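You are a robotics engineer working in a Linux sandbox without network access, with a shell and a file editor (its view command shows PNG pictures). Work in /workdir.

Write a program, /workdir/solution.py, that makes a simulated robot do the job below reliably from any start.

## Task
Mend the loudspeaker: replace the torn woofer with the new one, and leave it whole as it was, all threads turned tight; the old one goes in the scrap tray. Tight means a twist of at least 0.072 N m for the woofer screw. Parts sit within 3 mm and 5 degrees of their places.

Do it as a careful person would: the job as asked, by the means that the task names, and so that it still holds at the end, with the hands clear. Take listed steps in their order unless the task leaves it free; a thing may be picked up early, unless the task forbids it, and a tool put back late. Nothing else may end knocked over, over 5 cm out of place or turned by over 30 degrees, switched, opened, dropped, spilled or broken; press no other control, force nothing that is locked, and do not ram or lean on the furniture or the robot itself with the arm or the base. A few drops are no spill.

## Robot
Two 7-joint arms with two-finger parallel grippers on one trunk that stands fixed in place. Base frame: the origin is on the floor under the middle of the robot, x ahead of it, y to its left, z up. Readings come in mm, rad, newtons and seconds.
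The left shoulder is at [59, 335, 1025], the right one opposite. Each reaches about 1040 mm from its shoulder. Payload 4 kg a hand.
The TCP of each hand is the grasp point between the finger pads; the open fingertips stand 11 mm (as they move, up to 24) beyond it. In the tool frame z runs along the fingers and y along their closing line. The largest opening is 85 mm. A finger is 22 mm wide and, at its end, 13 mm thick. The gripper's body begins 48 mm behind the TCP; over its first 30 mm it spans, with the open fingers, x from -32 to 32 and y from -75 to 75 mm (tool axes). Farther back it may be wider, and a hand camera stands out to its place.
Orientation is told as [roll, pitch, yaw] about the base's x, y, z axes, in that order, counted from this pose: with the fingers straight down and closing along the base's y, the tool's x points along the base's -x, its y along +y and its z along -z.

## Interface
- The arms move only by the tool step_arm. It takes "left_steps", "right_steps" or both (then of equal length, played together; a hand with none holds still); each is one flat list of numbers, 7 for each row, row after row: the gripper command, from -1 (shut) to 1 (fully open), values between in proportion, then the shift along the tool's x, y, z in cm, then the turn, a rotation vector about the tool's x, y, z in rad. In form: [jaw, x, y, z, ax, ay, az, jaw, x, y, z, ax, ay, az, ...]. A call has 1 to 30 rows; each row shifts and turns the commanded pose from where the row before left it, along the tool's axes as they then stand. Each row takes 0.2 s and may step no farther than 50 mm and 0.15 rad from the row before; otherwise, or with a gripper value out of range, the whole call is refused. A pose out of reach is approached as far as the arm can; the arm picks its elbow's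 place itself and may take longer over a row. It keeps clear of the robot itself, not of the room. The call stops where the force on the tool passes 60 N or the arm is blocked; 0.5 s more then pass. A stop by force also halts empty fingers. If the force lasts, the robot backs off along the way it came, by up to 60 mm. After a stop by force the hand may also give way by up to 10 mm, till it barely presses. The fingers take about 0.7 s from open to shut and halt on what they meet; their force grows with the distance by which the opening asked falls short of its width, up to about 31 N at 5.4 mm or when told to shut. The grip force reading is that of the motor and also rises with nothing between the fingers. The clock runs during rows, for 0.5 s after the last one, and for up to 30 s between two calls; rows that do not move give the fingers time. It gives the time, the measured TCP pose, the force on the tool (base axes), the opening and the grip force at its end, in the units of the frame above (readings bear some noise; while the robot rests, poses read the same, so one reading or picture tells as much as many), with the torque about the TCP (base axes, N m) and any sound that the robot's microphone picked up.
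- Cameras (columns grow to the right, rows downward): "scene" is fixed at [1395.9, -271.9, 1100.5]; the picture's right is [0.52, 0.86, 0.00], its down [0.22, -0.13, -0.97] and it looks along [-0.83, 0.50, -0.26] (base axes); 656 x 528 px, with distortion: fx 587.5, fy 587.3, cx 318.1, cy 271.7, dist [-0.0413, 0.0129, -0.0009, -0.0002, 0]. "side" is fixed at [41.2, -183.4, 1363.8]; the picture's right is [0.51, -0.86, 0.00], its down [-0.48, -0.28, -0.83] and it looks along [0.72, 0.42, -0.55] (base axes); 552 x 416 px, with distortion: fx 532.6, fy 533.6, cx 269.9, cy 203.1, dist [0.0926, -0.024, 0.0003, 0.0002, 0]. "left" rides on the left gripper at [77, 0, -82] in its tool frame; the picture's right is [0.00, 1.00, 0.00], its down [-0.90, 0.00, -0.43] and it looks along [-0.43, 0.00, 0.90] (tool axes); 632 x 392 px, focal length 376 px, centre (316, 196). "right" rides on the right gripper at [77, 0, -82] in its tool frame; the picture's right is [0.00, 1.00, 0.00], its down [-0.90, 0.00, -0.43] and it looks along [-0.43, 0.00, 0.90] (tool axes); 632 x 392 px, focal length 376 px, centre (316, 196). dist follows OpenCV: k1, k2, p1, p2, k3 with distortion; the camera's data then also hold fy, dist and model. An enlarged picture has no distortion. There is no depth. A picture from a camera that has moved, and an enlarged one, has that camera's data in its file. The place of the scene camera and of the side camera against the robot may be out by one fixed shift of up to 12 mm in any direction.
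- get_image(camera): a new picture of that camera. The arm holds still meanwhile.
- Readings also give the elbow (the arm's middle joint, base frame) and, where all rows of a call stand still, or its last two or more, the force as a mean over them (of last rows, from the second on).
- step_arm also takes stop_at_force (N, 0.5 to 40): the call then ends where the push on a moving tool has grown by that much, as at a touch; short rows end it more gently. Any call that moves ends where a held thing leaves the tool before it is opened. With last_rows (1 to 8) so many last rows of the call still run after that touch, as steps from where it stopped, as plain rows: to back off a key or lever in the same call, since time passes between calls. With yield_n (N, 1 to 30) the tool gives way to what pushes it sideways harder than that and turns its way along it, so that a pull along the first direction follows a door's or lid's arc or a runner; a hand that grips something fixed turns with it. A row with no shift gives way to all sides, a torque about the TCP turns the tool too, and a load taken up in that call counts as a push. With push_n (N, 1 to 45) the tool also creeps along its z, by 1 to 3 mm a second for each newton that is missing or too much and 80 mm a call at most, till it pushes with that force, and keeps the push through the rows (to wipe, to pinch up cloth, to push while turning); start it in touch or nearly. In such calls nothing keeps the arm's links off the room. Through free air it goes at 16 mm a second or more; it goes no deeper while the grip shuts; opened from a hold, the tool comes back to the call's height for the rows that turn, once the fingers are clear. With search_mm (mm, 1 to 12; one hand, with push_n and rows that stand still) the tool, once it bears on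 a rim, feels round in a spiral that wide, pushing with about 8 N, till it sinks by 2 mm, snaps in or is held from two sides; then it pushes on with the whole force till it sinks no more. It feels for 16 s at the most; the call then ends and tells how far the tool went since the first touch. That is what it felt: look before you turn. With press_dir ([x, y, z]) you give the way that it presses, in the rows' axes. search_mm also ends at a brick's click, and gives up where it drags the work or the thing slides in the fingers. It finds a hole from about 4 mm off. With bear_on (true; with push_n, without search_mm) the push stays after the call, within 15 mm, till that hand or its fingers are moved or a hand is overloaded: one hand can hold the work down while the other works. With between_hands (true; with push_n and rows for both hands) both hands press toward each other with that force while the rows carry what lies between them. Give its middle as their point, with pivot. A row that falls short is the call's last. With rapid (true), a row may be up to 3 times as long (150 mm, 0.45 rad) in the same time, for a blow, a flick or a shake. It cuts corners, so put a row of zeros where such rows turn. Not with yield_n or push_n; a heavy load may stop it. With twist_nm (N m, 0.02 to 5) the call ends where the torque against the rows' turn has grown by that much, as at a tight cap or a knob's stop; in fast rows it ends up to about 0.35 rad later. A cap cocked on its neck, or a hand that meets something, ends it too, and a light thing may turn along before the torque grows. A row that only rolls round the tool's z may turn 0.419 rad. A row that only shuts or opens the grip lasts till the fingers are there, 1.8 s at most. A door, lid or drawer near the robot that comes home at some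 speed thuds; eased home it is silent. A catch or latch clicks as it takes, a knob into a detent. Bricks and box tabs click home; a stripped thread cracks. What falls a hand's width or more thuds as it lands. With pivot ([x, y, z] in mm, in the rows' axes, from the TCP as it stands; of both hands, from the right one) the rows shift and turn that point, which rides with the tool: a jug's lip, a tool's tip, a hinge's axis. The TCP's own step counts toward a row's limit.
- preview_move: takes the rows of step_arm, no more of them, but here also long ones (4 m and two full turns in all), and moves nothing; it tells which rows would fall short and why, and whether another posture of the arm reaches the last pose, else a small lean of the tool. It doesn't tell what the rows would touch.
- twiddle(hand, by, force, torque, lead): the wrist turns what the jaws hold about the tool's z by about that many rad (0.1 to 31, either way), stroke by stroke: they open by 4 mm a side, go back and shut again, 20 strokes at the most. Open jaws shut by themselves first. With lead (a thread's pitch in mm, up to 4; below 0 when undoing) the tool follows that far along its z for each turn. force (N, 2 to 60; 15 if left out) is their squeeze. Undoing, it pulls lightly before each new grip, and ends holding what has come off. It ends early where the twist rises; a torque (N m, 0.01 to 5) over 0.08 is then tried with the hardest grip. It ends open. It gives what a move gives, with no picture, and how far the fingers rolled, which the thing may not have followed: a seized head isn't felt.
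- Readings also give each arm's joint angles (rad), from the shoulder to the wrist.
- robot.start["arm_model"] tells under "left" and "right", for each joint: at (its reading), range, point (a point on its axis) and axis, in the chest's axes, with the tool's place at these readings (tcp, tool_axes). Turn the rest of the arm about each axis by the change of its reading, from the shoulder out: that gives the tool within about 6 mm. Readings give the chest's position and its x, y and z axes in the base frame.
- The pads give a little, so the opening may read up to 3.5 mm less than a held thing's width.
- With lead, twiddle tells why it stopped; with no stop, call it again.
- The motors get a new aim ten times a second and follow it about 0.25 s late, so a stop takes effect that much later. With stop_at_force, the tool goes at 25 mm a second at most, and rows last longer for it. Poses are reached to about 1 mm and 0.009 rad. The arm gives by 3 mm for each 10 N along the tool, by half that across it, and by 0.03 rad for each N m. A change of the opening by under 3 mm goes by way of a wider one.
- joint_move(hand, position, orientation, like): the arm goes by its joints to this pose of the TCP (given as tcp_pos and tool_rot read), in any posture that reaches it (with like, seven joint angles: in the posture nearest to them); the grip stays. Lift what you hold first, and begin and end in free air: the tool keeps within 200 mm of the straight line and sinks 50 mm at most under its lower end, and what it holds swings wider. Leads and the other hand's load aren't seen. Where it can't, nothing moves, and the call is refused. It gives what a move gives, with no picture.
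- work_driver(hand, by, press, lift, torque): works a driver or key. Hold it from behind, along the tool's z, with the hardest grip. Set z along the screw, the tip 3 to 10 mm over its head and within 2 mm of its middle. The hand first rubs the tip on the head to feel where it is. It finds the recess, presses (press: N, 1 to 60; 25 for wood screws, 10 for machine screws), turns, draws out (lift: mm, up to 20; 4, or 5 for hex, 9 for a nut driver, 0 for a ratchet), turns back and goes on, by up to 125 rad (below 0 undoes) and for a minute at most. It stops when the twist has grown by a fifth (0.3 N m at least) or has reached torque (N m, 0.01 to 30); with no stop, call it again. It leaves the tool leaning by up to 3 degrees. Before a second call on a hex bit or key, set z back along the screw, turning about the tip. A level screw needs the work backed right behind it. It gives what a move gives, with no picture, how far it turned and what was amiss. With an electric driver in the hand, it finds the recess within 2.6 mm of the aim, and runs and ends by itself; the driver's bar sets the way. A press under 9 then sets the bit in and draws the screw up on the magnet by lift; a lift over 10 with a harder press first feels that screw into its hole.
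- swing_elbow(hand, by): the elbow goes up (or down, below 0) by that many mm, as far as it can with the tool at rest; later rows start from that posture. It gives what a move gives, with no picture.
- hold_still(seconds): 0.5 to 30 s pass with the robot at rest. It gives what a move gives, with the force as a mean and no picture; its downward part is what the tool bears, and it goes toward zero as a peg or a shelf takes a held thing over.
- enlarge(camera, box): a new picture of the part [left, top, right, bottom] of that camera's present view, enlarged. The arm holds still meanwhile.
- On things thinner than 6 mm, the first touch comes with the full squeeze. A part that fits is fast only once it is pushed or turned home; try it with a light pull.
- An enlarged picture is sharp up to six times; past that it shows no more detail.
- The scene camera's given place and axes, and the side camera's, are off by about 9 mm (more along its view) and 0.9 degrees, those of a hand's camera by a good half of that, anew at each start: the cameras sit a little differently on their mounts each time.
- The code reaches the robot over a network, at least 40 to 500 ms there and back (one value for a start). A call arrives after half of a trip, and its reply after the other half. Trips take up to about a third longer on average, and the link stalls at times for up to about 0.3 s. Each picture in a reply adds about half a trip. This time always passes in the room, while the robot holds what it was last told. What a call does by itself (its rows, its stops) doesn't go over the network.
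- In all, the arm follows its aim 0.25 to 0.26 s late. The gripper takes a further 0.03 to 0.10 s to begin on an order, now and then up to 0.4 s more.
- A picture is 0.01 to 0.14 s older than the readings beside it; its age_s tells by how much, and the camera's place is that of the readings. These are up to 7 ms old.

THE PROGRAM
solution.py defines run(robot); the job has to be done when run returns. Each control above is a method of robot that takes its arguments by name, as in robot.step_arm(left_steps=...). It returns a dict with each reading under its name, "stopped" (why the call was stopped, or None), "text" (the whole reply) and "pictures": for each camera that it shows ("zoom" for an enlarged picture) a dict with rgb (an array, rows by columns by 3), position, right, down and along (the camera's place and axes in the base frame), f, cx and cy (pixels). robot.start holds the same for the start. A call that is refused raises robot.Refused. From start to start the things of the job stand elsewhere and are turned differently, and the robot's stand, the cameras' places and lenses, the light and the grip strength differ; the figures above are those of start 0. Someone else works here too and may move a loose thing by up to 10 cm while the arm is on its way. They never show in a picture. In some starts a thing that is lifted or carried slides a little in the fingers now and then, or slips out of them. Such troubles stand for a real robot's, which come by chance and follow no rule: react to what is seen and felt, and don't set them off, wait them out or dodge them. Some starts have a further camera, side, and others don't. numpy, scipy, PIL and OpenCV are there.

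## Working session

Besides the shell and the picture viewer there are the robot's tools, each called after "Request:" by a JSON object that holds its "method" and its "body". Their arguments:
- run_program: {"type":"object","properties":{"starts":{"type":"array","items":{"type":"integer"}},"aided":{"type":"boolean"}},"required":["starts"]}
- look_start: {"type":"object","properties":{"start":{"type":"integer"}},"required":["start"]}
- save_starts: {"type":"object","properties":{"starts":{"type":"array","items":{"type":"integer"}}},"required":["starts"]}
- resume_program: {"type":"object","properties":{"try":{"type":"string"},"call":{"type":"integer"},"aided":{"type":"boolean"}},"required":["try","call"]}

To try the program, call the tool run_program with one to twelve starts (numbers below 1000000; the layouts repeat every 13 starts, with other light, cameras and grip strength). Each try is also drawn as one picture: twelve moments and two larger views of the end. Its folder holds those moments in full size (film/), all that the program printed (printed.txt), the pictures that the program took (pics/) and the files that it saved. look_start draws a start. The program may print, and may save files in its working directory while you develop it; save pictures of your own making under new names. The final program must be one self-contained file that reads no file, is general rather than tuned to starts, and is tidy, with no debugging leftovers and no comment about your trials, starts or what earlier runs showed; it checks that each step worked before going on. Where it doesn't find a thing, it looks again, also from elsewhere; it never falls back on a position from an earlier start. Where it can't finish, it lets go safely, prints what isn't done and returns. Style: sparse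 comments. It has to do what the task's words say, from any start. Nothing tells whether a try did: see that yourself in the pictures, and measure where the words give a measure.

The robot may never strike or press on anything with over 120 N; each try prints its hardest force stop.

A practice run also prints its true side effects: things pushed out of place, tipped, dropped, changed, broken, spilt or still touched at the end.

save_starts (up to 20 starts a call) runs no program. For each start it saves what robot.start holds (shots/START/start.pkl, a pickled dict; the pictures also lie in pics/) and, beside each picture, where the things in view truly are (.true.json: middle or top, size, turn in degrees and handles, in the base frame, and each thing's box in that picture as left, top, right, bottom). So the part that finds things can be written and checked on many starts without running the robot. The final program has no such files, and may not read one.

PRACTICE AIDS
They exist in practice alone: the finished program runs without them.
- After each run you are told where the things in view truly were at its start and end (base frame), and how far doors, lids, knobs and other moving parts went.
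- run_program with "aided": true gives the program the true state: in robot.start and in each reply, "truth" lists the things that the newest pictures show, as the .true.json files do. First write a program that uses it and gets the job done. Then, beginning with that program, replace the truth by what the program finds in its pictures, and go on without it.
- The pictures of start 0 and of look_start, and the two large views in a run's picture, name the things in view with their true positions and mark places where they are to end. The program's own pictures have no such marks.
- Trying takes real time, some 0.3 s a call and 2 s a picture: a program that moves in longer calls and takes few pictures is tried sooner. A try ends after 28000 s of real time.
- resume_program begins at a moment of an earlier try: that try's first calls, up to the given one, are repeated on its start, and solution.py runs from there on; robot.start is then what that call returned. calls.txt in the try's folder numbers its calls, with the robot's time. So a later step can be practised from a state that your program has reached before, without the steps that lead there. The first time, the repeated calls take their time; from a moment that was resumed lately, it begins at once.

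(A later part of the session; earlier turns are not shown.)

View /workdir/view/m_scene0.png

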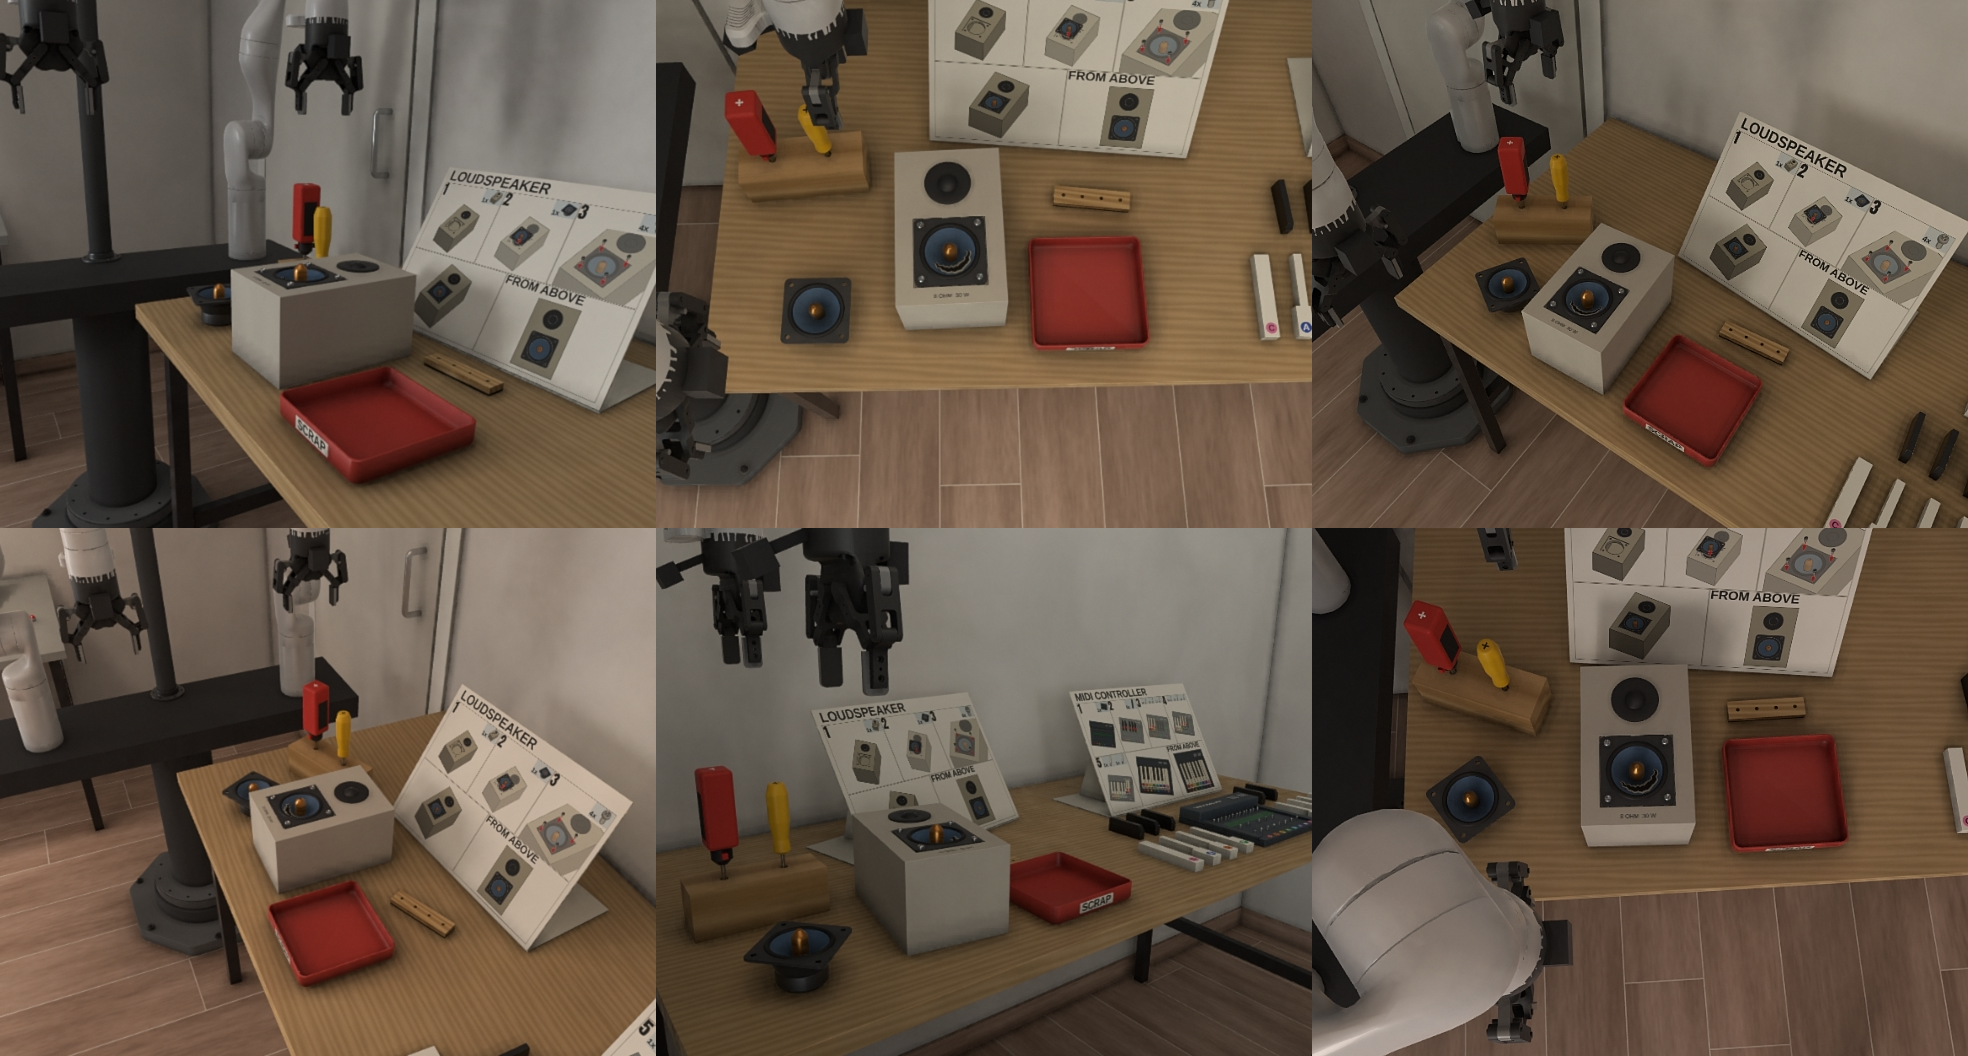

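View /workdir/view/m_scene1.png

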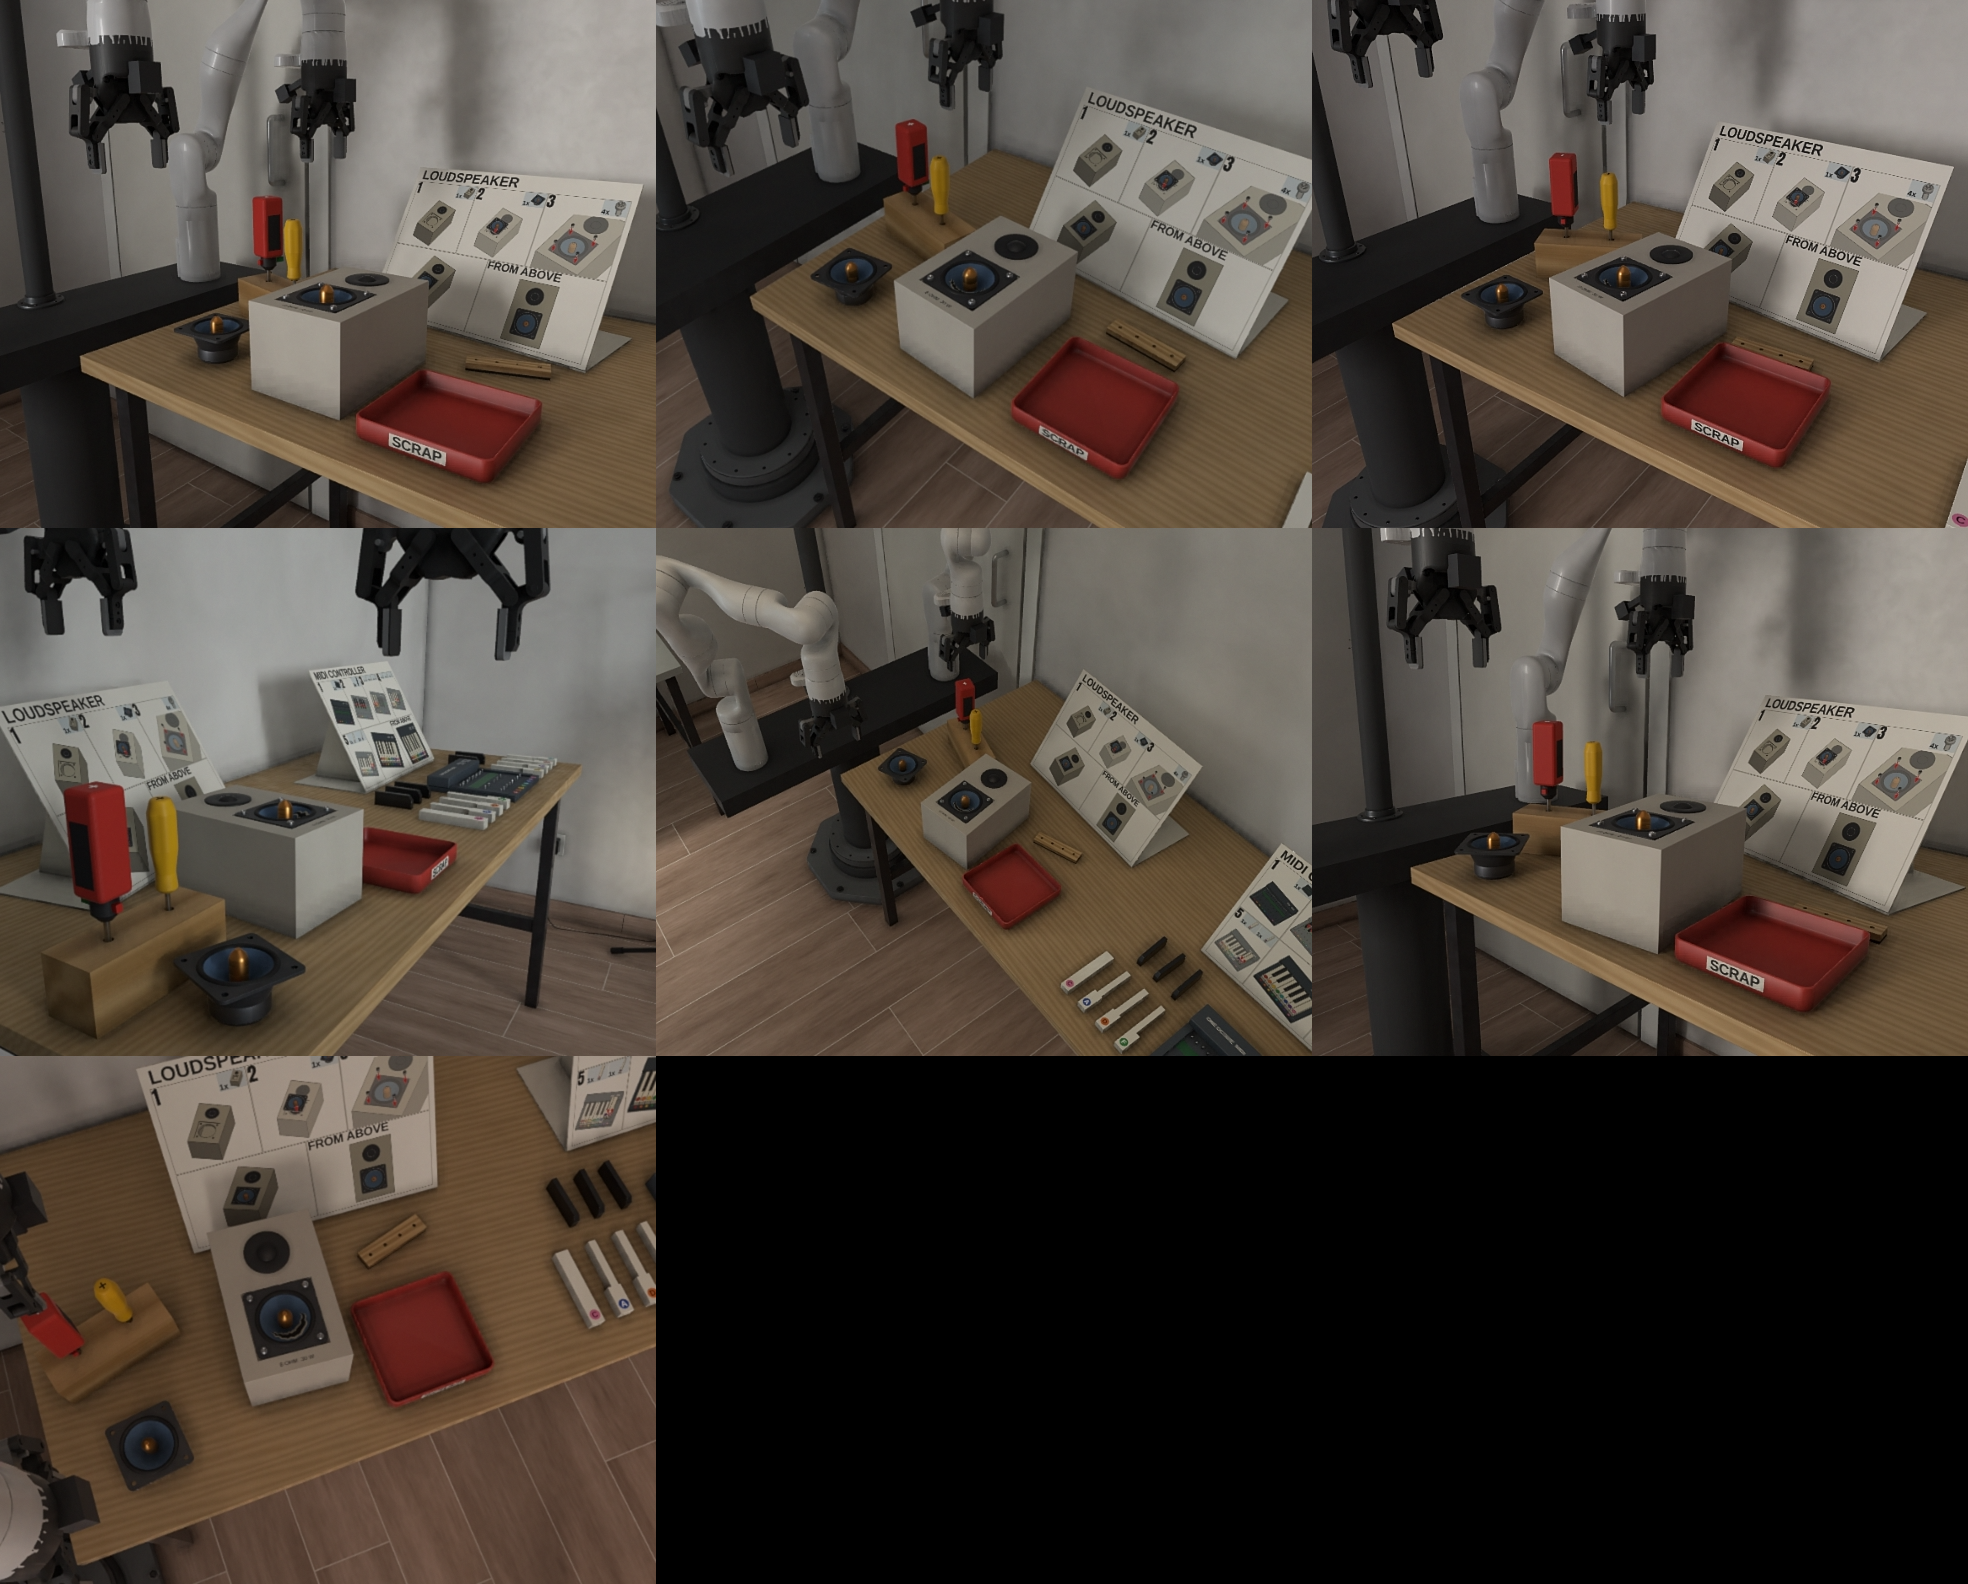

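View /workdir/view/m_left0.png

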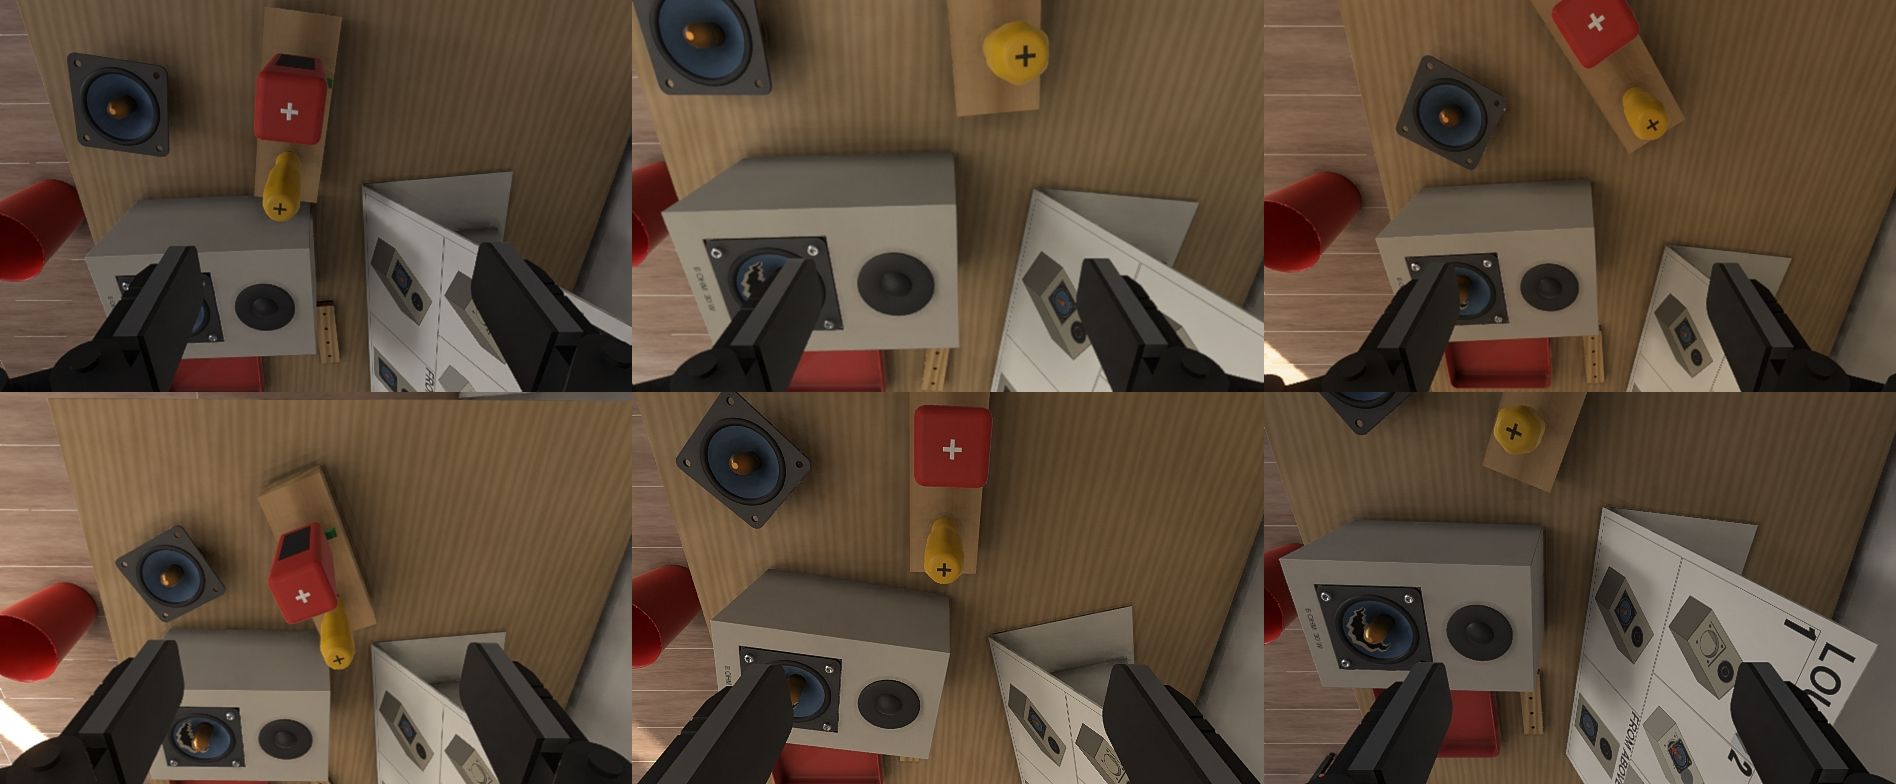

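```bash
cd /workdir; cat > dev/base.py <<'E'
import numpy as np, cv2, pickle, time
from scipy.spatial.transform import Rotation as Rot
R0 = np.diag([-1.0, 1.0, -1.0])
def rpy2R(rpy): return Rot.from_euler('xyz', rpy).as_matrix() @ R0
def R2rpy(R): return Rot.from_matrix(R @ R0).as_euler('xyz')
def down(yaw): return rpy2R([0,0,yaw])
class Bot:
    def __init__(s, robot):
        s.r = robot; s.last = robot.start; s.truth={}
        s.jaw = {h: (1.0 if robot.start[h+'_width']>80 else -1.0) for h in ('left','right')}
        s.note(robot.start)
    def note(s, rep):
        if 'left_tcp_pos' in rep: s.last = rep
        for t in rep.get('truth', []) or []:
            if t['name']!='woofer screw': s.truth[t['name'][:32]] = t
        return rep
    def pose(s, h):
        return np.array(s.last[h+'_tcp_pos'], float), rpy2R(s.last[h+'_tool_rot'])
    def rows(s, h, way, jaw=None, mm=40, rad=0.14):
        p, R = s.pose(h); out=[]
        if jaw is not None: s.jaw[h]=jaw
        for q, Q in way:
            q=np.array(q,float); Q = R if Q is None else Q
            rv = Rot.from_matrix(R.T@Q).as_rotvec()
            n = int(max(1, np.ceil(np.linalg.norm(q-p)/mm), np.ceil(np.linalg.norm(rv)/rad)))
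            d=(q-p)/n
            for i in range(n):
                out.append([s.jaw[h], *(R.T@d/10), *(rv/n)])
                R = R@Rot.from_rotvec(rv/n).as_matrix()
            p=q
        return out
    def go(s, h, *way, jaw=None, mm=40, rad=0.14, still=0, **kw):
        rows = s.rows(h, way, jaw, mm, rad) + [[s.jaw[h],0,0,0,0,0,0]]*still
        for i in range(0,len(rows),30):
            rep = s.note(s.r.step_arm(**{h+'_steps':[float(v) for r in rows[i:i+30] for v in r]}, **kw))
            if rep['stopped']: print('STOPPED', rep['stopped']); break
        return rep
    def show(s, tag, h):
        l=s.last
        print(tag, 't',l['clock'], l[h+'_tcp_pos'], l[h+'_tool_rot'], 'F',l[h+'_force'], 'T',l[h+'_torque'], 'w', l[h+'_width'], l[h+'_gripper_force'], 'stop', l['stopped'], list(l.get('pictures',{})))
E
cat > dev/e1.py <<'E'
def run(robot):
    b=Bot(robot)
    print([m for m in dir(robot) if not m.startswith('_')])
    T=b.truth
    w=np.array(T['torn woofer']['centre']); d=np.array(T['electric cross screwdriver']['centre']); n=np.array(T['new woofer']['centre'])
    t0=time.time()
    r=robot.enlarge(camera='scene', box=[400,160,656,420]); print(r.keys(), r['text']); print({k:v for k,v in r['pictures']['zoom'].items() if k!='rgb'}, r['pictures']['zoom']['rgb'].shape)
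    r=robot.enlarge(camera='scene', box=[530,200,656,320])
    r=robot.enlarge(camera='scene', box=[430,180,560,290])
    r=robot.enlarge(camera='side', box=[90,190,200,320])
    print(time.time()-t0); t0=time.time()
    r=b.go('left', ([w[0]+20,w[1],1100],down(0)),([w[0]+20,w[1],980],down(0))); b.show('over woofer','left'); print(r['text']); print(r.keys())
    print(time.time()-t0); t0=time.time()
    r=robot.get_image(camera='left'); print(r.keys(), r['text'])
    r=robot.enlarge(camera='left', box=[160,0,472,260]); print({k:v for k,v in r['pictures']['zoom'].items() if k!='rgb'}, r['pictures']['zoom']['rgb'].shape)
    r=robot.enlarge(camera='left', box=[200,30,300,130]); print({k:v for k,v in r['pictures']['zoom'].items() if k!='rgb'}, r['pictures']['zoom']['rgb'].shape)
    r=b.go('left', ([900,270,980],down(0)),([900,270,880],down(0))); b.show('over stand','left')
    r=robot.get_image(camera='left')
    r=robot.enlarge(camera='left', box=[216,0,416,260])
    r=b.go('right', ([n[0]+20,n[1],1090],down(0)), ([n[0]+20,n[1],910],down(0))); b.show('over new','right')
    r=robot.get_image(camera='right')
    r=robot.enlarge(camera='right', box=[160,0,472,260])
    print(b.truth)
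E
cat dev/base.py dev/e1.py > solution.py
```

```text
(no output)
```

Request:
{"method": "run_program", "body": {"starts": [0], "aided": true}}

```text
start 0: the program ran to its end; ended at 9 s after 14 calls; force stops 0; side effects: none; picture: runs/002_start0/film.png
truly, at the start (base frame, mm): spare loudspeaker middle [666.0, 184.0, 806.0], turned 2.0 degrees; new woofer middle [462.0, 99.0, 773.0], turned -99.0 degrees; woofer screw middle [630.0, 104.0, 867.0], turned 2.0 degrees; woofer screw middle [627.0, 182.0, 867.0], turned 2.0 degrees; woofer screw middle [708.0, 106.0, 867.0], turned 2.0 degrees; woofer screw middle [705.0, 184.0, 867.0], turned 2.0 degrees; torn woofer middle [667.0, 144.0, 853.0], turned 2.0 degrees; scrap tray top [885.0, 125.0, 744.0], turned 0.0 degrees; electric cross screwdriver middle [426.0, 289.0, 899.0], turned -8.0 degrees; cross screwdriver middle [509.0, 276.0, 841.0], turned -8.0 degrees; way bar (green end pushed in: it drives in; red: o middle [427.0, 293.0, 848.0], slid to -5.0 (shut -5.0, open 5.0); electric cross screwdriver shaft middle [426.0, 288.0, 795.0], turned to -0.0 degrees (shut 0.0, open 360.0); tool block middle [468.0, 282.0, 775.0], turned -8.0 degrees
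truly, at the end (base frame, mm): spare loudspeaker middle [666.0, 184.0, 806.0], turned 2.0 degrees; new woofer middle [462.0, 99.0, 773.0], turned -99.0 degrees; woofer screw middle [630.0, 104.0, 867.0], turned 2.0 degrees; woofer screw middle [627.0, 182.0, 867.0], turned 2.0 degrees; woofer screw middle [708.0, 106.0, 867.0], turned 2.0 degrees; woofer screw middle [705.0, 184.0, 867.0], turned 2.0 degrees; torn woofer middle [667.0, 144.0, 853.0], turned 2.0 degrees; scrap tray top [885.0, 125.0, 744.0], turned 0.0 degrees; cross screwdriver middle [509.0, 276.0, 841.0], turned -8.0 degrees; electric cross screwdriver middle [426.0, 289.0, 899.0], turned -8.0 degrees; way bar (green end pushed in: it drives in; red: o middle [427.0, 293.0, 848.0], slid to -5.0 (shut -5.0, open 5.0); tool block middle [468.0, 282.0, 775.0], turned -8.0 degrees; electric cross screwdriver shaft middle [426.0, 288.0, 795.0], turned to -0.0 degrees (shut 0.0, open 360.0); scrap tray middle [885.0, 125.0, 755.0], turned 0.0 degrees; screw stand middle [831.0, 318.0, 746.0], turned 5.0 degrees; leaflet middle [777.0, 476.0, 873.0], turned 5.0 degrees
truly, parts that move: way bar (green end pushed in: it drives in; red: o slides from -5 (shut) to 5 (open) mm: -5 at the start, -5 to -5 on the way, -5 at the end; electric cross screwdriver shaft turns from 0 (shut) to 360 (open) degrees: -0 at the start, -0 to -0 on the way, -0 at the end
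y([ 0.4316, -0.0012, -0.902 ]), 'f': 566.8, 'cx': 316.0, 'cy': 295.5, 'age_s': 0.114} (392, 632, 3)
{'position': array([ 585.4,  160.3, 1181.3]), 'right': array([ 2.e-04,  1.e+00, -7.e-04]), 'down': array([9.021e-01, 1.000e-04, 4.314e-01]), 'along': array([ 4.314e-01, -7.000e-04, -9.021e-01]), 'f': 1473.8, 'cx': 574.7, 'cy': 650.7, 'age_s': 0.134} (392, 632, 3)
over stand t 5.2 [664.1, 161.2, 1098.4] [0.0, -0.002, 0.0] F [-0.4, 0.2, 0.1] T [0.02, -0.01, -0.01] w 85.2 0.0 stop None []
over new t 8.5 [482.1, 97.8, 911.5] [0.0, 0.0, 0.0] F [0.3, -1.4, 0.2] T [0.0, 0.01, 0.01] w 85.1 0.1 stop None []
{'spare loudspeaker': {'name': 'spare loudspeaker', 'centre': [666.0, 184.0, 806.0], 'size': [150.0, 230.0, 133.0], 'yaw': 2.0, 'tilt': 0, 'foot_top_z': [740.0, 873.0]}, 'new woofer': {'name': 'new woofer', 'centre': [462.0, 99.0, 773.0], 'size': [98.0, 98.0, 67.0], 'yaw': -99.0, 'tilt': 0, 'foot_top_z': [740.0, 807.0]}, 'torn woofer': {'name': 'torn woofer', 'centre': [667.0, 144.0, 853.0], 'size': [98.0, 98.0, 67.0], 'yaw': 2.0, 'tilt': 0, 'foot_top_z': [820.0, 887.0]}, 'scrap tray': {'name': 'scrap tray', 'centre': [885.0, 125.0, 755.0], 'size': [170.0, 170.0, 30.0], 'yaw': 0.0, 'tilt': 0, 'foot_top_z': [740.0, 770.0]}, 'electric cross screwdriver': {'name': 'electric cross screwdriver', 'centre': [426.0, 289.0, 899.0], 'size': [42.0, 42.0, 134.0], 'yaw': -8.0, 'tilt': 0, 'foot_top_z': [832.0, 966.0]}, 'cross screwdriver': {'name': 'cross screwdriver', 'centre': [509.0, 276.0, 841.0], 'size': [32.0, 28.0, 190.0], 'yaw': -8.0, 'tilt': 1, 'foot_top_z': [746.0, 936.0]}, 'way bar (green end pushed in: it': {'name': 'way bar (green end pushed in: it drives in; red: o', 'centre': [427.0, 293.0, 848.0], 'moves': 'slides', 'axis': [-0.13, -0.99, 0.01], 'now': -5.0, 'shut_open': [-5.0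, 5.0]}, 'electric cross screwdriver shaft': {'name': 'electric cross screwdriver shaft', 'centre': [426.0, 288.0, 795.0], 'moves': 'turns', 'axis': [0.0, 0.01, 1.0], 'pivot': [426.0, 287.0, 746.0], 'now': -0.0, 'shut_open': [0.0, 360.0]}, 'tool block': {'name': 'tool block', 'centre': [468.0, 282.0, 775.0], 'size': [190.0, 70.0, 70.0], 'yaw': -8.0, 'tilt': 0, 'foot_top_z': [740.0, 810.0]}, 'screw stand': {'name': 'screw stand', 'centre': [831.0, 318.0, 746.0], 'size': [120.0, 30.0, 13.0], 'yaw': 5.0, 'tilt': 0, 'foot_top_z': [740.0, 753.0]}, 'leaflet': {'name': 'leaflet', 'centre': [777.0, 476.0, 873.0], 'size': [420.0, 193.0, 265.0], 'yaw': 5.0, 'tilt': 0, 'foot_top_z': [740.0, 1005.0]}}
```

```bash
cd /workdir; ls runs/002_start0 runs/002_start0/*/; cat runs/002_start0/printed.txt | cut -c1-700 | head -90; cat runs/002_start0/calls.txt | cut -c1-300
```

```text
runs/002_start0:
calls.txt
film
film.png
pics
printed.txt
solution.py

runs/002_start0/film/:
00_0s.png
01_0s.png
02_0s.png
03_5s.png
04_5s.png
05_5s.png
06_5s.png
07_5s.png
08_5s.png
09_9s.png
10_9s.png
11_9s.png

runs/002_start0/pics/:
000_left.json
000_left.png
000_right.json
000_right.png
000_scene.json
000_scene.png
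000_side.json
000_side.png
001_zoom.json
001_zoom.png
002_zoom.json
002_zoom.png
003_zoom.json
003_zoom.png
004_zoom.json
004_zoom.png
006_left.json
006_left.png
007_zoom.json
007_zoom.png
008_zoom.json
008_zoom.png
011_left.json
011_left.png
012_zoom.json
012_zoom.png
014_right.json
014_right.png
015_zoom.json
015_zoom.png
['Refused', 'start']
dict_keys(['stopped', 'text', '2.00 times; it has an f, cx and cy of its own', 'truth', 'pictures']) 2.00 times; it has an f, cx and cy of its own
{'position': array([1395.9, -271.9, 1100.5]), 'right': array([0.5152, 0.8571, 0.    ]), 'down': array([ 0.2231, -0.1341, -0.9655]), 'along': array([-0.8275,  0.4974, -0.2603]), 'f': 1173.9, 'cx': -33.9, 'cy': 225.8, 'age_s': 0.111} (527, 656, 3)
6.119253873825073
over woofer t 3.5 [661.6, 160.3, 1099.5] [0.001, 0.0, 0.0] F [-0.8, 0.6, -0.9] T [-0.01, 0.0, -0.03] w 85.2 0.0 stop None []
clock: 3.5
left_tcp_pos: [661.6, 160.3, 1099.5]
left_tool_rot: [0.001, 0.0, 0.0]
left_force: [-0.8, 0.6, -0.9]
left_torque: [-0.01, 0.0, -0.03]
left_width: 85.2
left_gripper_force: 0.0
left_joint angles: [0.26, 0.976, -0.248, 0.117, 0.232, 2.054, 2.85]
left_elbow: [393.8, 245.8, 1261.2]
left hand out of reach, approached as far as the arm can: row 8 (row 8: joint 6 at its end (1 is at the shoulder); short by 30.0 mm and 0.0 rad)
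right_tcp_pos: [439.8, -134.7, 1097.2]
right_tool_rot: [0.0, 0.0, 0.0]
right_force: [0.0, -0.9, 0.1]
right_torque: [-0.01, 0.03, -0.02]
right_width: 85.1
right_gripper_force: 0.0
right_joint angles: [0.089, 0.321, -0.555, 1.358, 0.168, 1.51, 2.512]
right_elbow: [189.9, -325.1, 1427.0]
left joints allow a turn about the tool's z of: [0.175, -5.934]
chest position: [0.1, 0.0, 1024.8]
chest axes: [[1.0, 0.0, 0.0], [0.0, 1.0, 0.0], [0.0, 0.0, 1.0]]
dict_keys(['stopped', 'text', 'clock', 'left_tcp_pos', 'left_tool_rot', 'left_force', 'left_torque', 'left_width', 'left_gripper_force', 'left_joint angles', 'left_elbow', 'left hand out of reach, approached as far as the arm can', 'right_tcp_pos', 'right_tool_rot', 'right_force', 'right_torque', 'right_width', 'right_gripper_force', 'right_joint angles', 'right_elbow', "left joints allow a turn about the tool's z of", 'chest position', 'chest axes', 'truth', 'pictures'])
2.9269680976867676
dict_keys(['stopped', 'text', 'taken', 'truth', 'pictures']) taken
{'position': array([ 585.4,  160.5, 1181.5]), 'right': array([ 1.0e-04,  1.0e+00, -1.3e-03]), 'down': array([9.020e-01, 4.000e-04, 4.316e-01]), 'along': array([ 0.4316, -0.0012, -0.902 ]), 'f': 566.8, 'cx': 316.0, 'cy': 295.5, 'age_s': 0.114} (392, 632, 3)
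{'position': array([ 585.4,  160.3, 1181.3]), 'right': array([ 2.e-04,  1.e+00, -7.e-04]), 'down': array([9.021e-01, 1.000e-04, 4.314e-01]), 'along': array([ 4.314e-01, -7.000e-04, -9.021e-01]), 'f': 1473.8, 'cx': 574.7, 'cy': 650.7, 'age_s': 0.134} (392, 632, 3)
over stand t 5.2 [664.1, 161.2, 1098.4] [0.0, -0.002, 0.0] F [-0.4, 0.2, 0.1] T [0.02, -0.01, -0.01] w 85.2 0.0 stop None []
over new t 8.5 [482.1, 97.8, 911.5] [0.0, 0.0, 0.0] F [0.3, -1.4, 0.2] T [0.0, 0.01, 0.01] w 85.1 0.1 stop None []
{'spare loudspeaker': {'name': 'spare loudspeaker', 'centre': [666.0, 184.0, 806.0], 'size': [150.0, 230.0, 133.0], 'yaw': 2.0, 'tilt': 0, 'foot_top_z': [740.0, 873.0]}, 'new woofer': {'name': 'new woofer', 'centre': [462.0, 99.0, 773.0], 'size': [98.0, 98.0, 67.0], 'yaw': -99.0, 'tilt': 0, 'foot_top_z': [740.0, 807.0]}, 'torn woofer': {'name': 'torn woofer', 'centre': [667.0, 144.0, 853.0], 'size': [98.0, 98.0, 67.0], 'yaw': 2.0, 'tilt': 0, 'foot_top_z': [820.0, 887.0]}, 'scrap tray': {'name': 'scrap tray', 'centre': [885.0, 125.0, 755.0], 'size': [170.0, 170.0, 30.0], 'yaw': 0.0, 'tilt': 0, 'foot_top_z': [740.0, 770.0]}, 'electric cross screwdriver': {'name': 'electric cross screwdriver', 
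1 0.2 s enlarge
2 0.4 s enlarge
3 0.6 s enlarge
4 0.8 s enlarge
5 3.5 s step_arm
6 3.7 s get_image
7 3.9 s enlarge
8 4.1 s enlarge
9 5.2 s step_arm
10 5.3 s get_image
11 5.5 s enlarge
12 8.5 s step_arm
13 8.6 s get_image
14 8.8 s enlarge
```

```bash
cd /workdir; cat > dev/mont.py <<'E'
import sys
from PIL import Image
out=sys.argv[1]; cols=int(sys.argv[2]); fs=sys.argv[3:]
ims=[Image.open(f).convert('RGB') for f in fs]
w=max(i.size[0] for i in ims); h=max(i.size[1] for i in ims)
M=Image.new('RGB',(cols*w,((len(ims)+cols-1)//cols)*h))
for i,im in enumerate(ims): M.paste(im,((i%cols)*w,(i//cols)*h))
M.save(out)
E
P=runs/002_start0/pics; python3 dev/mont.py view/a.png 3 $P/001_zoom.png $P/002_zoom.png $P/003_zoom.png $P/004_zoom.png $P/008_zoom.png $P/015_zoom.png
```

```text
(no output)
```

View /workdir/view/a.png

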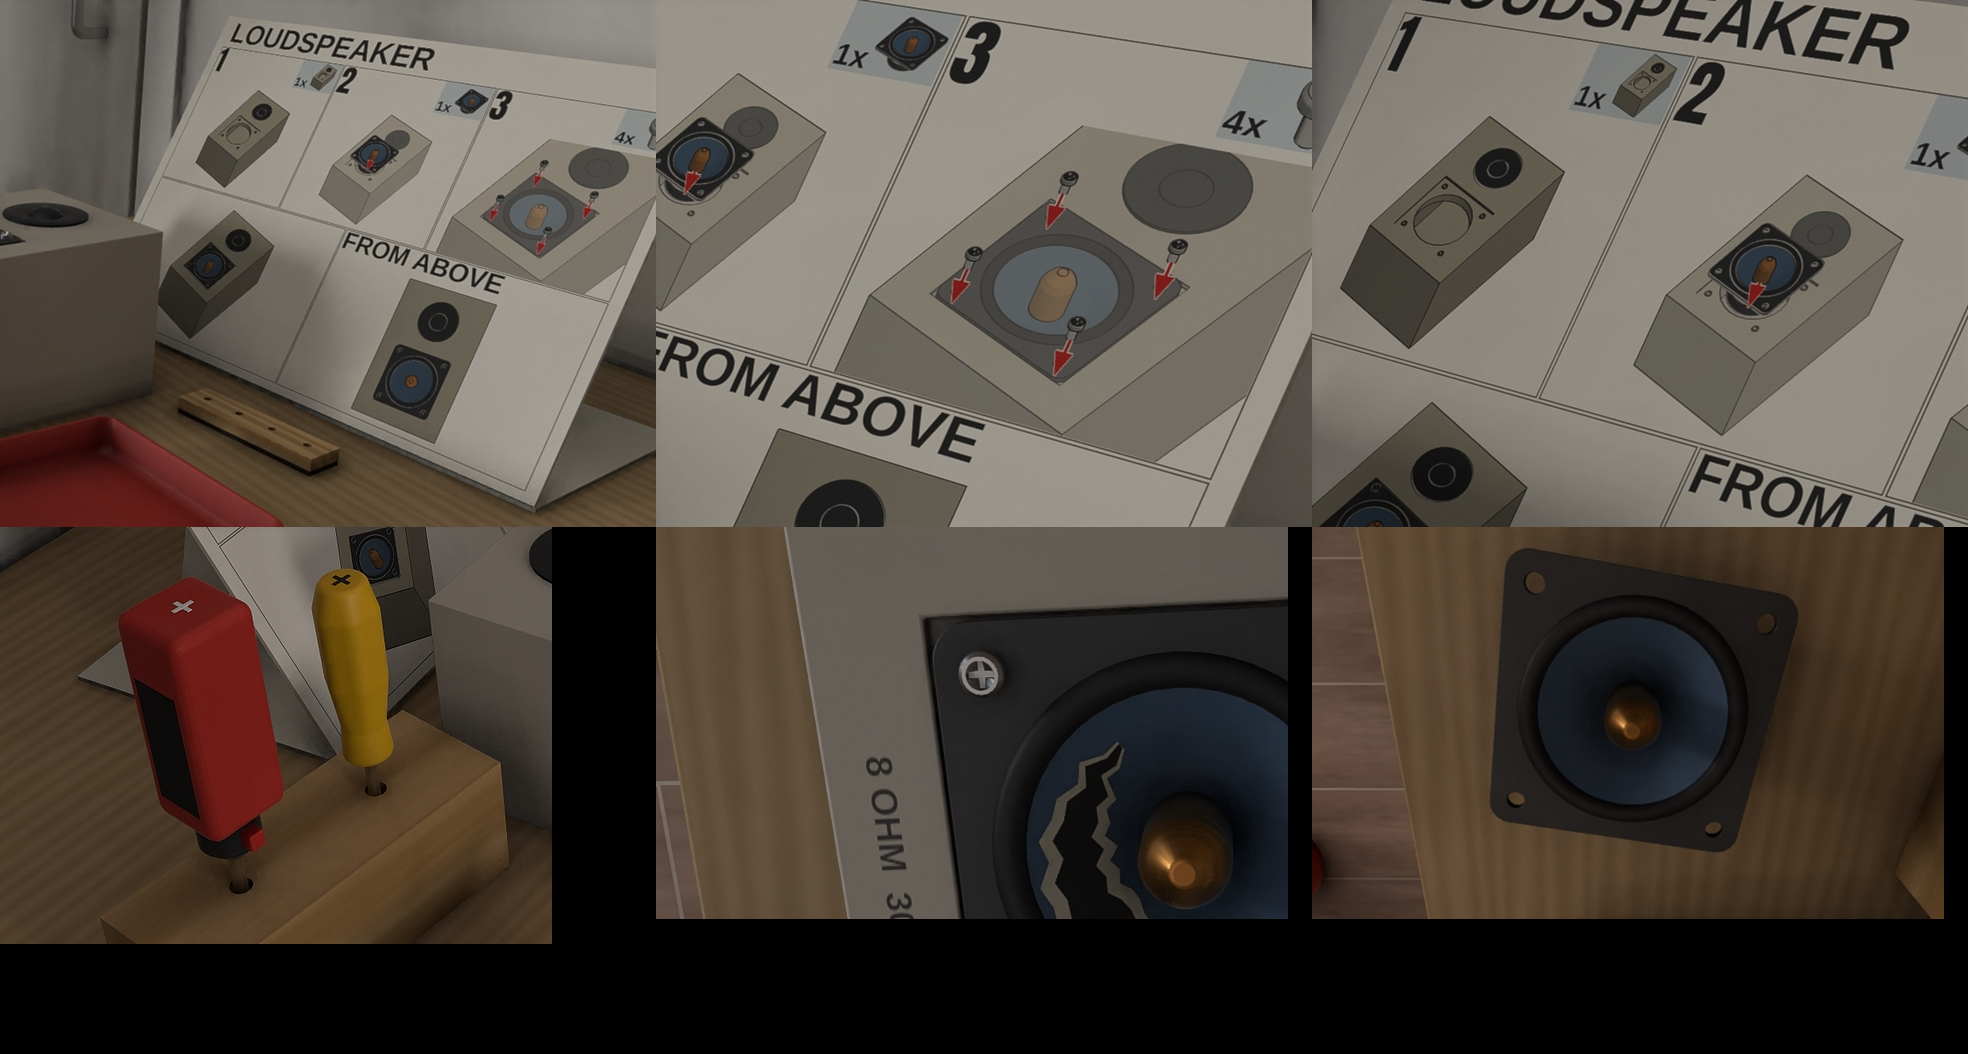

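```bash
cd /workdir; cat > dev/kin.py <<'E'
import numpy as np, pickle
from scipy.spatial.transform import Rotation as Rot
class Kin:
    def __init__(s, start, h):
        m=start['arm_model'][h]; c=np.array(start['chest position'])
        s.q0=np.array(m['at']); s.lim=np.array(m['range']); s.P=np.array(m['point'])+c; s.A=np.array(m['axis']); s.A/=np.linalg.norm(s.A,axis=1)[:,None]
        s.tcp=np.array(m['tcp'])+c; s.R=np.array(m['tool_axes']).T
    def fk(s,q):
        R=np.eye(3); t=np.zeros(3); P=[];A=[]
        for i in range(7):
            P.append(R@s.P[i]+t); A.append(R@s.A[i])
            Q=Rot.from_rotvec(s.A[i]*(q[i]-s.q0[i])).as_matrix()
            t=R@(s.P[i]-Q@s.P[i])+t; R=R@Q
        return R@s.tcp+t, R@s.R, np.array(P), np.array(A)
if __name__=='__main__':
    st=pickle.load(open('shots/0/start.pkl','rb'))
    for h in ('left','right'):
        k=Kin(st,h); p,R,P,A=k.fk(np.zeros(7)); print(h,p.round(1)); print(R.round(3)); print(P.round(1)); print(A.round(3))
    k=Kin(st,'left'); print(k.fk([0.26, 0.976, -0.248, 0.117, 0.232, 2.054, 2.85])[:2])
E
python3 dev/kin.py
cat > dev/e2.py <<'E'
def run(robot):
    b=Bot(robot)
    T=b.truth
    d=np.array(T['electric cross screwdriver']['centre']); yaw=np.radians(T['electric cross screwdriver']['yaw'])
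    b.go('left', ([d[0],d[1]+0.6,1010],down(yaw)), jaw=0.6); b.show('above','left')
    robot.get_image(camera='left')
    b.go('left', ([d[0],d[1]+0.6,928],down(yaw)), mm=15, still=2); b.show('around','left')
    b.go('left', jaw=-1, still=5); b.show('gripped','left')
    robot.get_image(camera='left')
    p,R=b.pose('left')
    b.go('left', (p+[0,0,150],None), mm=15, still=3); b.show('lifted','left')
    print(T['electric cross screwdriver'], T['electric cross screwdriver shaft'])
    r=b.note(robot.get_image(camera='left'))
    r=b.note(robot.get_image(camera='side'))
    print(T['electric cross screwdriver'], T['electric cross screwdriver shaft'])
    off=np.array(T['electric cross screwdriver shaft']['pivot'])-b.pose('left')[0]; print(off)
    s=np.array([627.,182,881])
    b.go('left', (s-off+[0,0,10],None),(s-off,None), still=3); b.show('over screw','left')
    r=b.note(robot.enlarge(camera='left', box=[263,60,369,126]))
    r=b.note(robot.enlarge(camera='side', box=[225,185,317,254]))
    print(T['electric cross screwdriver'], T['electric cross screwdriver shaft'])
    r=b.note(robot.work_driver(hand='left', by=-60, press=12, lift=4)); print(r['text'])
    r=b.note(robot.enlarge(camera='left', box=[263,60,369,126]))
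    r=b.note(robot.enlarge(camera='side', box=[225,185,317,254]))
    print(r['truth'])
    p,R=b.pose('left')
    b.go('left', (p+[0,0,20],None), mm=5, still=3); b.show('lifted','left')
    r=b.note(robot.enlarge(camera='left', box=[263,60,369,126]))
    r=b.note(robot.enlarge(camera='side', box=[225,170,317,239]))
    print(r['truth'])
E
cat dev/base.py dev/e2.py > solution.py
```

```text
left [  60.3  328.6 2069.4]
[[-1.  0.  0.]
 [-0. -1. -0.]
 [ 0. -0.  1.]]
[[  60.1  330.   896.4]
 [  60.1  335.4 1024.8]
 [  60.1  341.7 1235.2]
 [  60.1  335.4 1445.6]
 [  60.1  329.  1654. ]
 [  60.2  328.9 1759.9]
 [  60.2  328.6 1927.3]]
[[ 0.  0. -1.]
 [-0.  1.  0.]
 [ 0.  0.  1.]
 [ 0.  1. -0.]
 [-0.  0.  1.]
 [-0.  1.  0.]
 [ 0. -0.  1.]]
right [  60.1 -328.6 2069.5]
[[-1. -0.  0.]
 [ 0. -1.  0.]
 [ 0.  0.  1.]]
[[  60.1 -330.   896.4]
 [  60.1 -335.4 1024.8]
 [  60.1 -341.7 1235.2]
 [  60.1 -335.3 1445.5]
 [  60.1 -329.  1654. ]
 [  60.1 -328.8 1760. ]
 [  60.1 -328.6 1927.5]]
[[ 0.  0.  1.]
 [ 0.  1.  0.]
 [-0. -0. -1.]
 [ 0.  1. -0.]
 [ 0. -0. -1.]
 [ 0.  1. -0.]
 [-0. -0. -1.]]
(array([ 661.25010716,  160.00333191, 1099.04425717]), array([[-9.99998366e-01,  3.62586335e-04, -1.85947105e-03],
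       [ 3.60312886e-04,  9.99999685e-01,  1.07256462e-03],
       [ 1.85957815e-03,  1.07173218e-03, -9.99998021e-01]]))
```

Request:
{"method": "run_program", "body": {"starts": [0], "aided": true}}

```text
start 0: the program ran to its end; ended at 105 s after 17 calls; force stops 0; side effects: speaker tools power is still touched; picture: runs/003_start0/film.png
truly, at the start (base frame, mm): spare loudspeaker middle [666.0, 184.0, 806.0], turned 2.0 degrees; new woofer middle [462.0, 99.0, 773.0], turned -99.0 degrees; woofer screw middle [630.0, 104.0, 867.0], turned 2.0 degrees; woofer screw middle [627.0, 182.0, 867.0], turned 2.0 degrees; woofer screw middle [708.0, 106.0, 867.0], turned 2.0 degrees; woofer screw middle [705.0, 184.0, 867.0], turned 2.0 degrees; torn woofer middle [667.0, 144.0, 853.0], turned 2.0 degrees; scrap tray top [885.0, 125.0, 744.0], turned 0.0 degrees; electric cross screwdriver middle [426.0, 289.0, 899.0], turned -8.0 degrees; cross screwdriver middle [509.0, 276.0, 841.0], turned -8.0 degrees; way bar (green end pushed in: it drives in; red: o middle [427.0, 293.0, 848.0], slid to -5.0 (shut -5.0, open 5.0); electric cross screwdriver shaft middle [426.0, 288.0, 795.0], turned to -0.0 degrees (shut 0.0, open 360.0); tool block middle [468.0, 282.0, 775.0], turned -8.0 degrees
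truly, at the end (base frame, mm): spare loudspeaker middle [666.0, 184.0, 806.0], turned 2.0 degrees; new woofer middle [462.0, 99.0, 773.0], turned -99.0 degrees; woofer screw middle [630.0, 104.0, 867.0], turned 2.0 degrees; woofer screw middle [627.0, 182.0, 872.0], turned -19.0 degrees; woofer screw middle [708.0, 106.0, 867.0], turned 2.0 degrees; woofer screw middle [705.0, 184.0, 867.0], turned 2.0 degrees; torn woofer middle [667.0, 144.0, 853.0], turned 1.0 degrees; scrap tray top [885.0, 125.0, 744.0], turned 0.0 degrees; electric cross screwdriver middle [626.0, 181.0, 1050.0], turned -8.0 degrees; way bar (green end pushed in: it drives in; red: o middle [626.0, 186.0, 999.0], slid to -5.0 (shut -5.0, open 5.0); electric cross screwdriver shaft middle [626.0, 181.0, 946.0], turned to 11871.5 degrees (shut 0.0, open 360.0); cross screwdriver middle [508.0, 277.0, 841.0], turned -8.0 degrees; tool block middle [467.0, 282.0, 775.0], turned -8.0 degrees; leaflet middle [777.0, 476.0, 873.0], turned 5.0 degrees; screw stand middle [831.0, 318.0, 746.0], turned 5.0 degrees; scrap tray middle [885.0, 125.0, 755.0], turned 0.0 degrees
truly, parts that move: way bar (green end pushed in: it drives in; red: o slides from -5 (shut) to 5 (open) mm: -5 at the start, -5 to -5 on the way, -5 at the end; electric cross screwdriver shaft turns from 0 (shut) to 360 (open) degrees: -0 at the start, -0 to 11871.5 on the way, 11871.5 at the end
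, 'yaw': 0.0, 'tilt': 0, 'foot_top_z': [740.0, 770.0]}]
lifted t 104.8 [624.4, 181.2, 1081.6] [0.017, -0.004, -0.14] F [-0.4, -0.2, -3.1] T [0.02, 0.01, 0.01] w 45.7 29.2 stop None []
[{'name': 'spare loudspeaker', 'centre': [666.0, 184.0, 806.0], 'size': [150.0, 230.0, 133.0], 'yaw': 2.0, 'tilt': 0, 'foot_top_z': [740.0, 873.0]}, {'name': 'new woofer', 'centre': [462.0, 99.0, 773.0], 'size': [98.0, 98.0, 67.0], 'yaw': -99.0, 'tilt': 0, 'foot_top_z': [740.0, 807.0]}, {'name': 'woofer screw', 'centre': [630.0, 104.0, 867.0], 'size': [9.0, 9.0, 16.0], 'yaw': 2.0, 'tilt': 0, 'foot_top_z': [859.0, 875.0]}, {'name': 'woofer screw', 'centre': [627.0, 182.0, 872.0], 'size': [9.0, 9.0, 16.0], 'yaw': -19.0, 'tilt': 0, 'foot_top_z': [864.0, 880.0]}, {'name': 'woofer screw', 'centre': [708.0, 106.0, 867.0], 'size': [9.0, 9.0, 16.0], 'yaw': 2.0, 'tilt': 0, 'foot_top_z': [859.0, 875.0]}, {'name': 'woofer screw', 'centre': [705.0, 184.0, 867.0], 'size': [9.0, 9.0, 16.0], 'yaw': 2.0, 'tilt': 0, 'foot_top_z': [859.0, 875.0]}, {'name': 'torn woofer', 'centre': [667.0, 144.0, 853.0], 'size': [98.0, 98.0, 67.0], 'yaw': 1.0, 'tilt': 0, 'foot_top_z': [820.0, 887.0]}, {'name': 'scrap tray', 'top': [885.0, 125.0, 744.0], 'size': [164.0, 164.0], 'yaw': 0.0}, {'name': 'electric cross screwdriver', 'centre': [626.0, 181.0, 1050.0], 'size': [42.0, 42.0, 134.0], 'yaw': -8.0, 'tilt': 0, 'foot_top_z': [983.0, 1117.0]}, {'name': 'way bar (green end pushed in: it drives in; red: o', 'centre': [626.0, 186.0, 999.0], 'moves': 'slides', 'axis': [-0.14, -0.99, 0.0], 'now': -5.0, 'shut_open': [-5.0, 5.0]}, {'name': 'electric cross screwdriver shaft', 'centre': [625.0, 181.0, 946.0], 'moves': 'turns', 'axis': [0.0, 0.0, 1.0], 'pivot': [625.0, 181.0, 897.0], 'now': 11871.5, 'shut_open': [0.0, 360.0]}, {'name':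 'cross screwdriver', 'centre': [508.0, 277.0, 841.0], 'size': [32.0, 28.0, 190.0], 'yaw': -8.0, 'tilt': 1, 'foot_top_z': [746.0, 936.0]}, {'name': 'tool block', 'centre': [467.0, 282.0, 775.0], 'size': [190.0, 70.0, 70.0], 'yaw': -8.0, 'tilt': 0, 'foot_top_z': [740.0, 810.0]}, {'name': 'leaflet', 'centre': [777.0, 476.0, 873.0], 'size': [420.0, 193.0, 265.0], 'yaw': 5.0, 'tilt': 0, 'foot_top_z': [740.0, 1005.0]}, {'name': 'screw stand', 'centre': [831.0, 318.0, 746.0], 'size': [120.0, 30.0, 13.0], 'yaw': 5.0, 'tilt': 0, 'foot_top_z': [740.0, 753.0]}, {'name': 'scrap tray', 'centre': [885.0, 125.0, 755.0], 'size': [170.0, 170.0, 30.0], 'yaw': 0.0, 'tilt': 0, 'foot_top_z': [740.0, 770.0]}]
```

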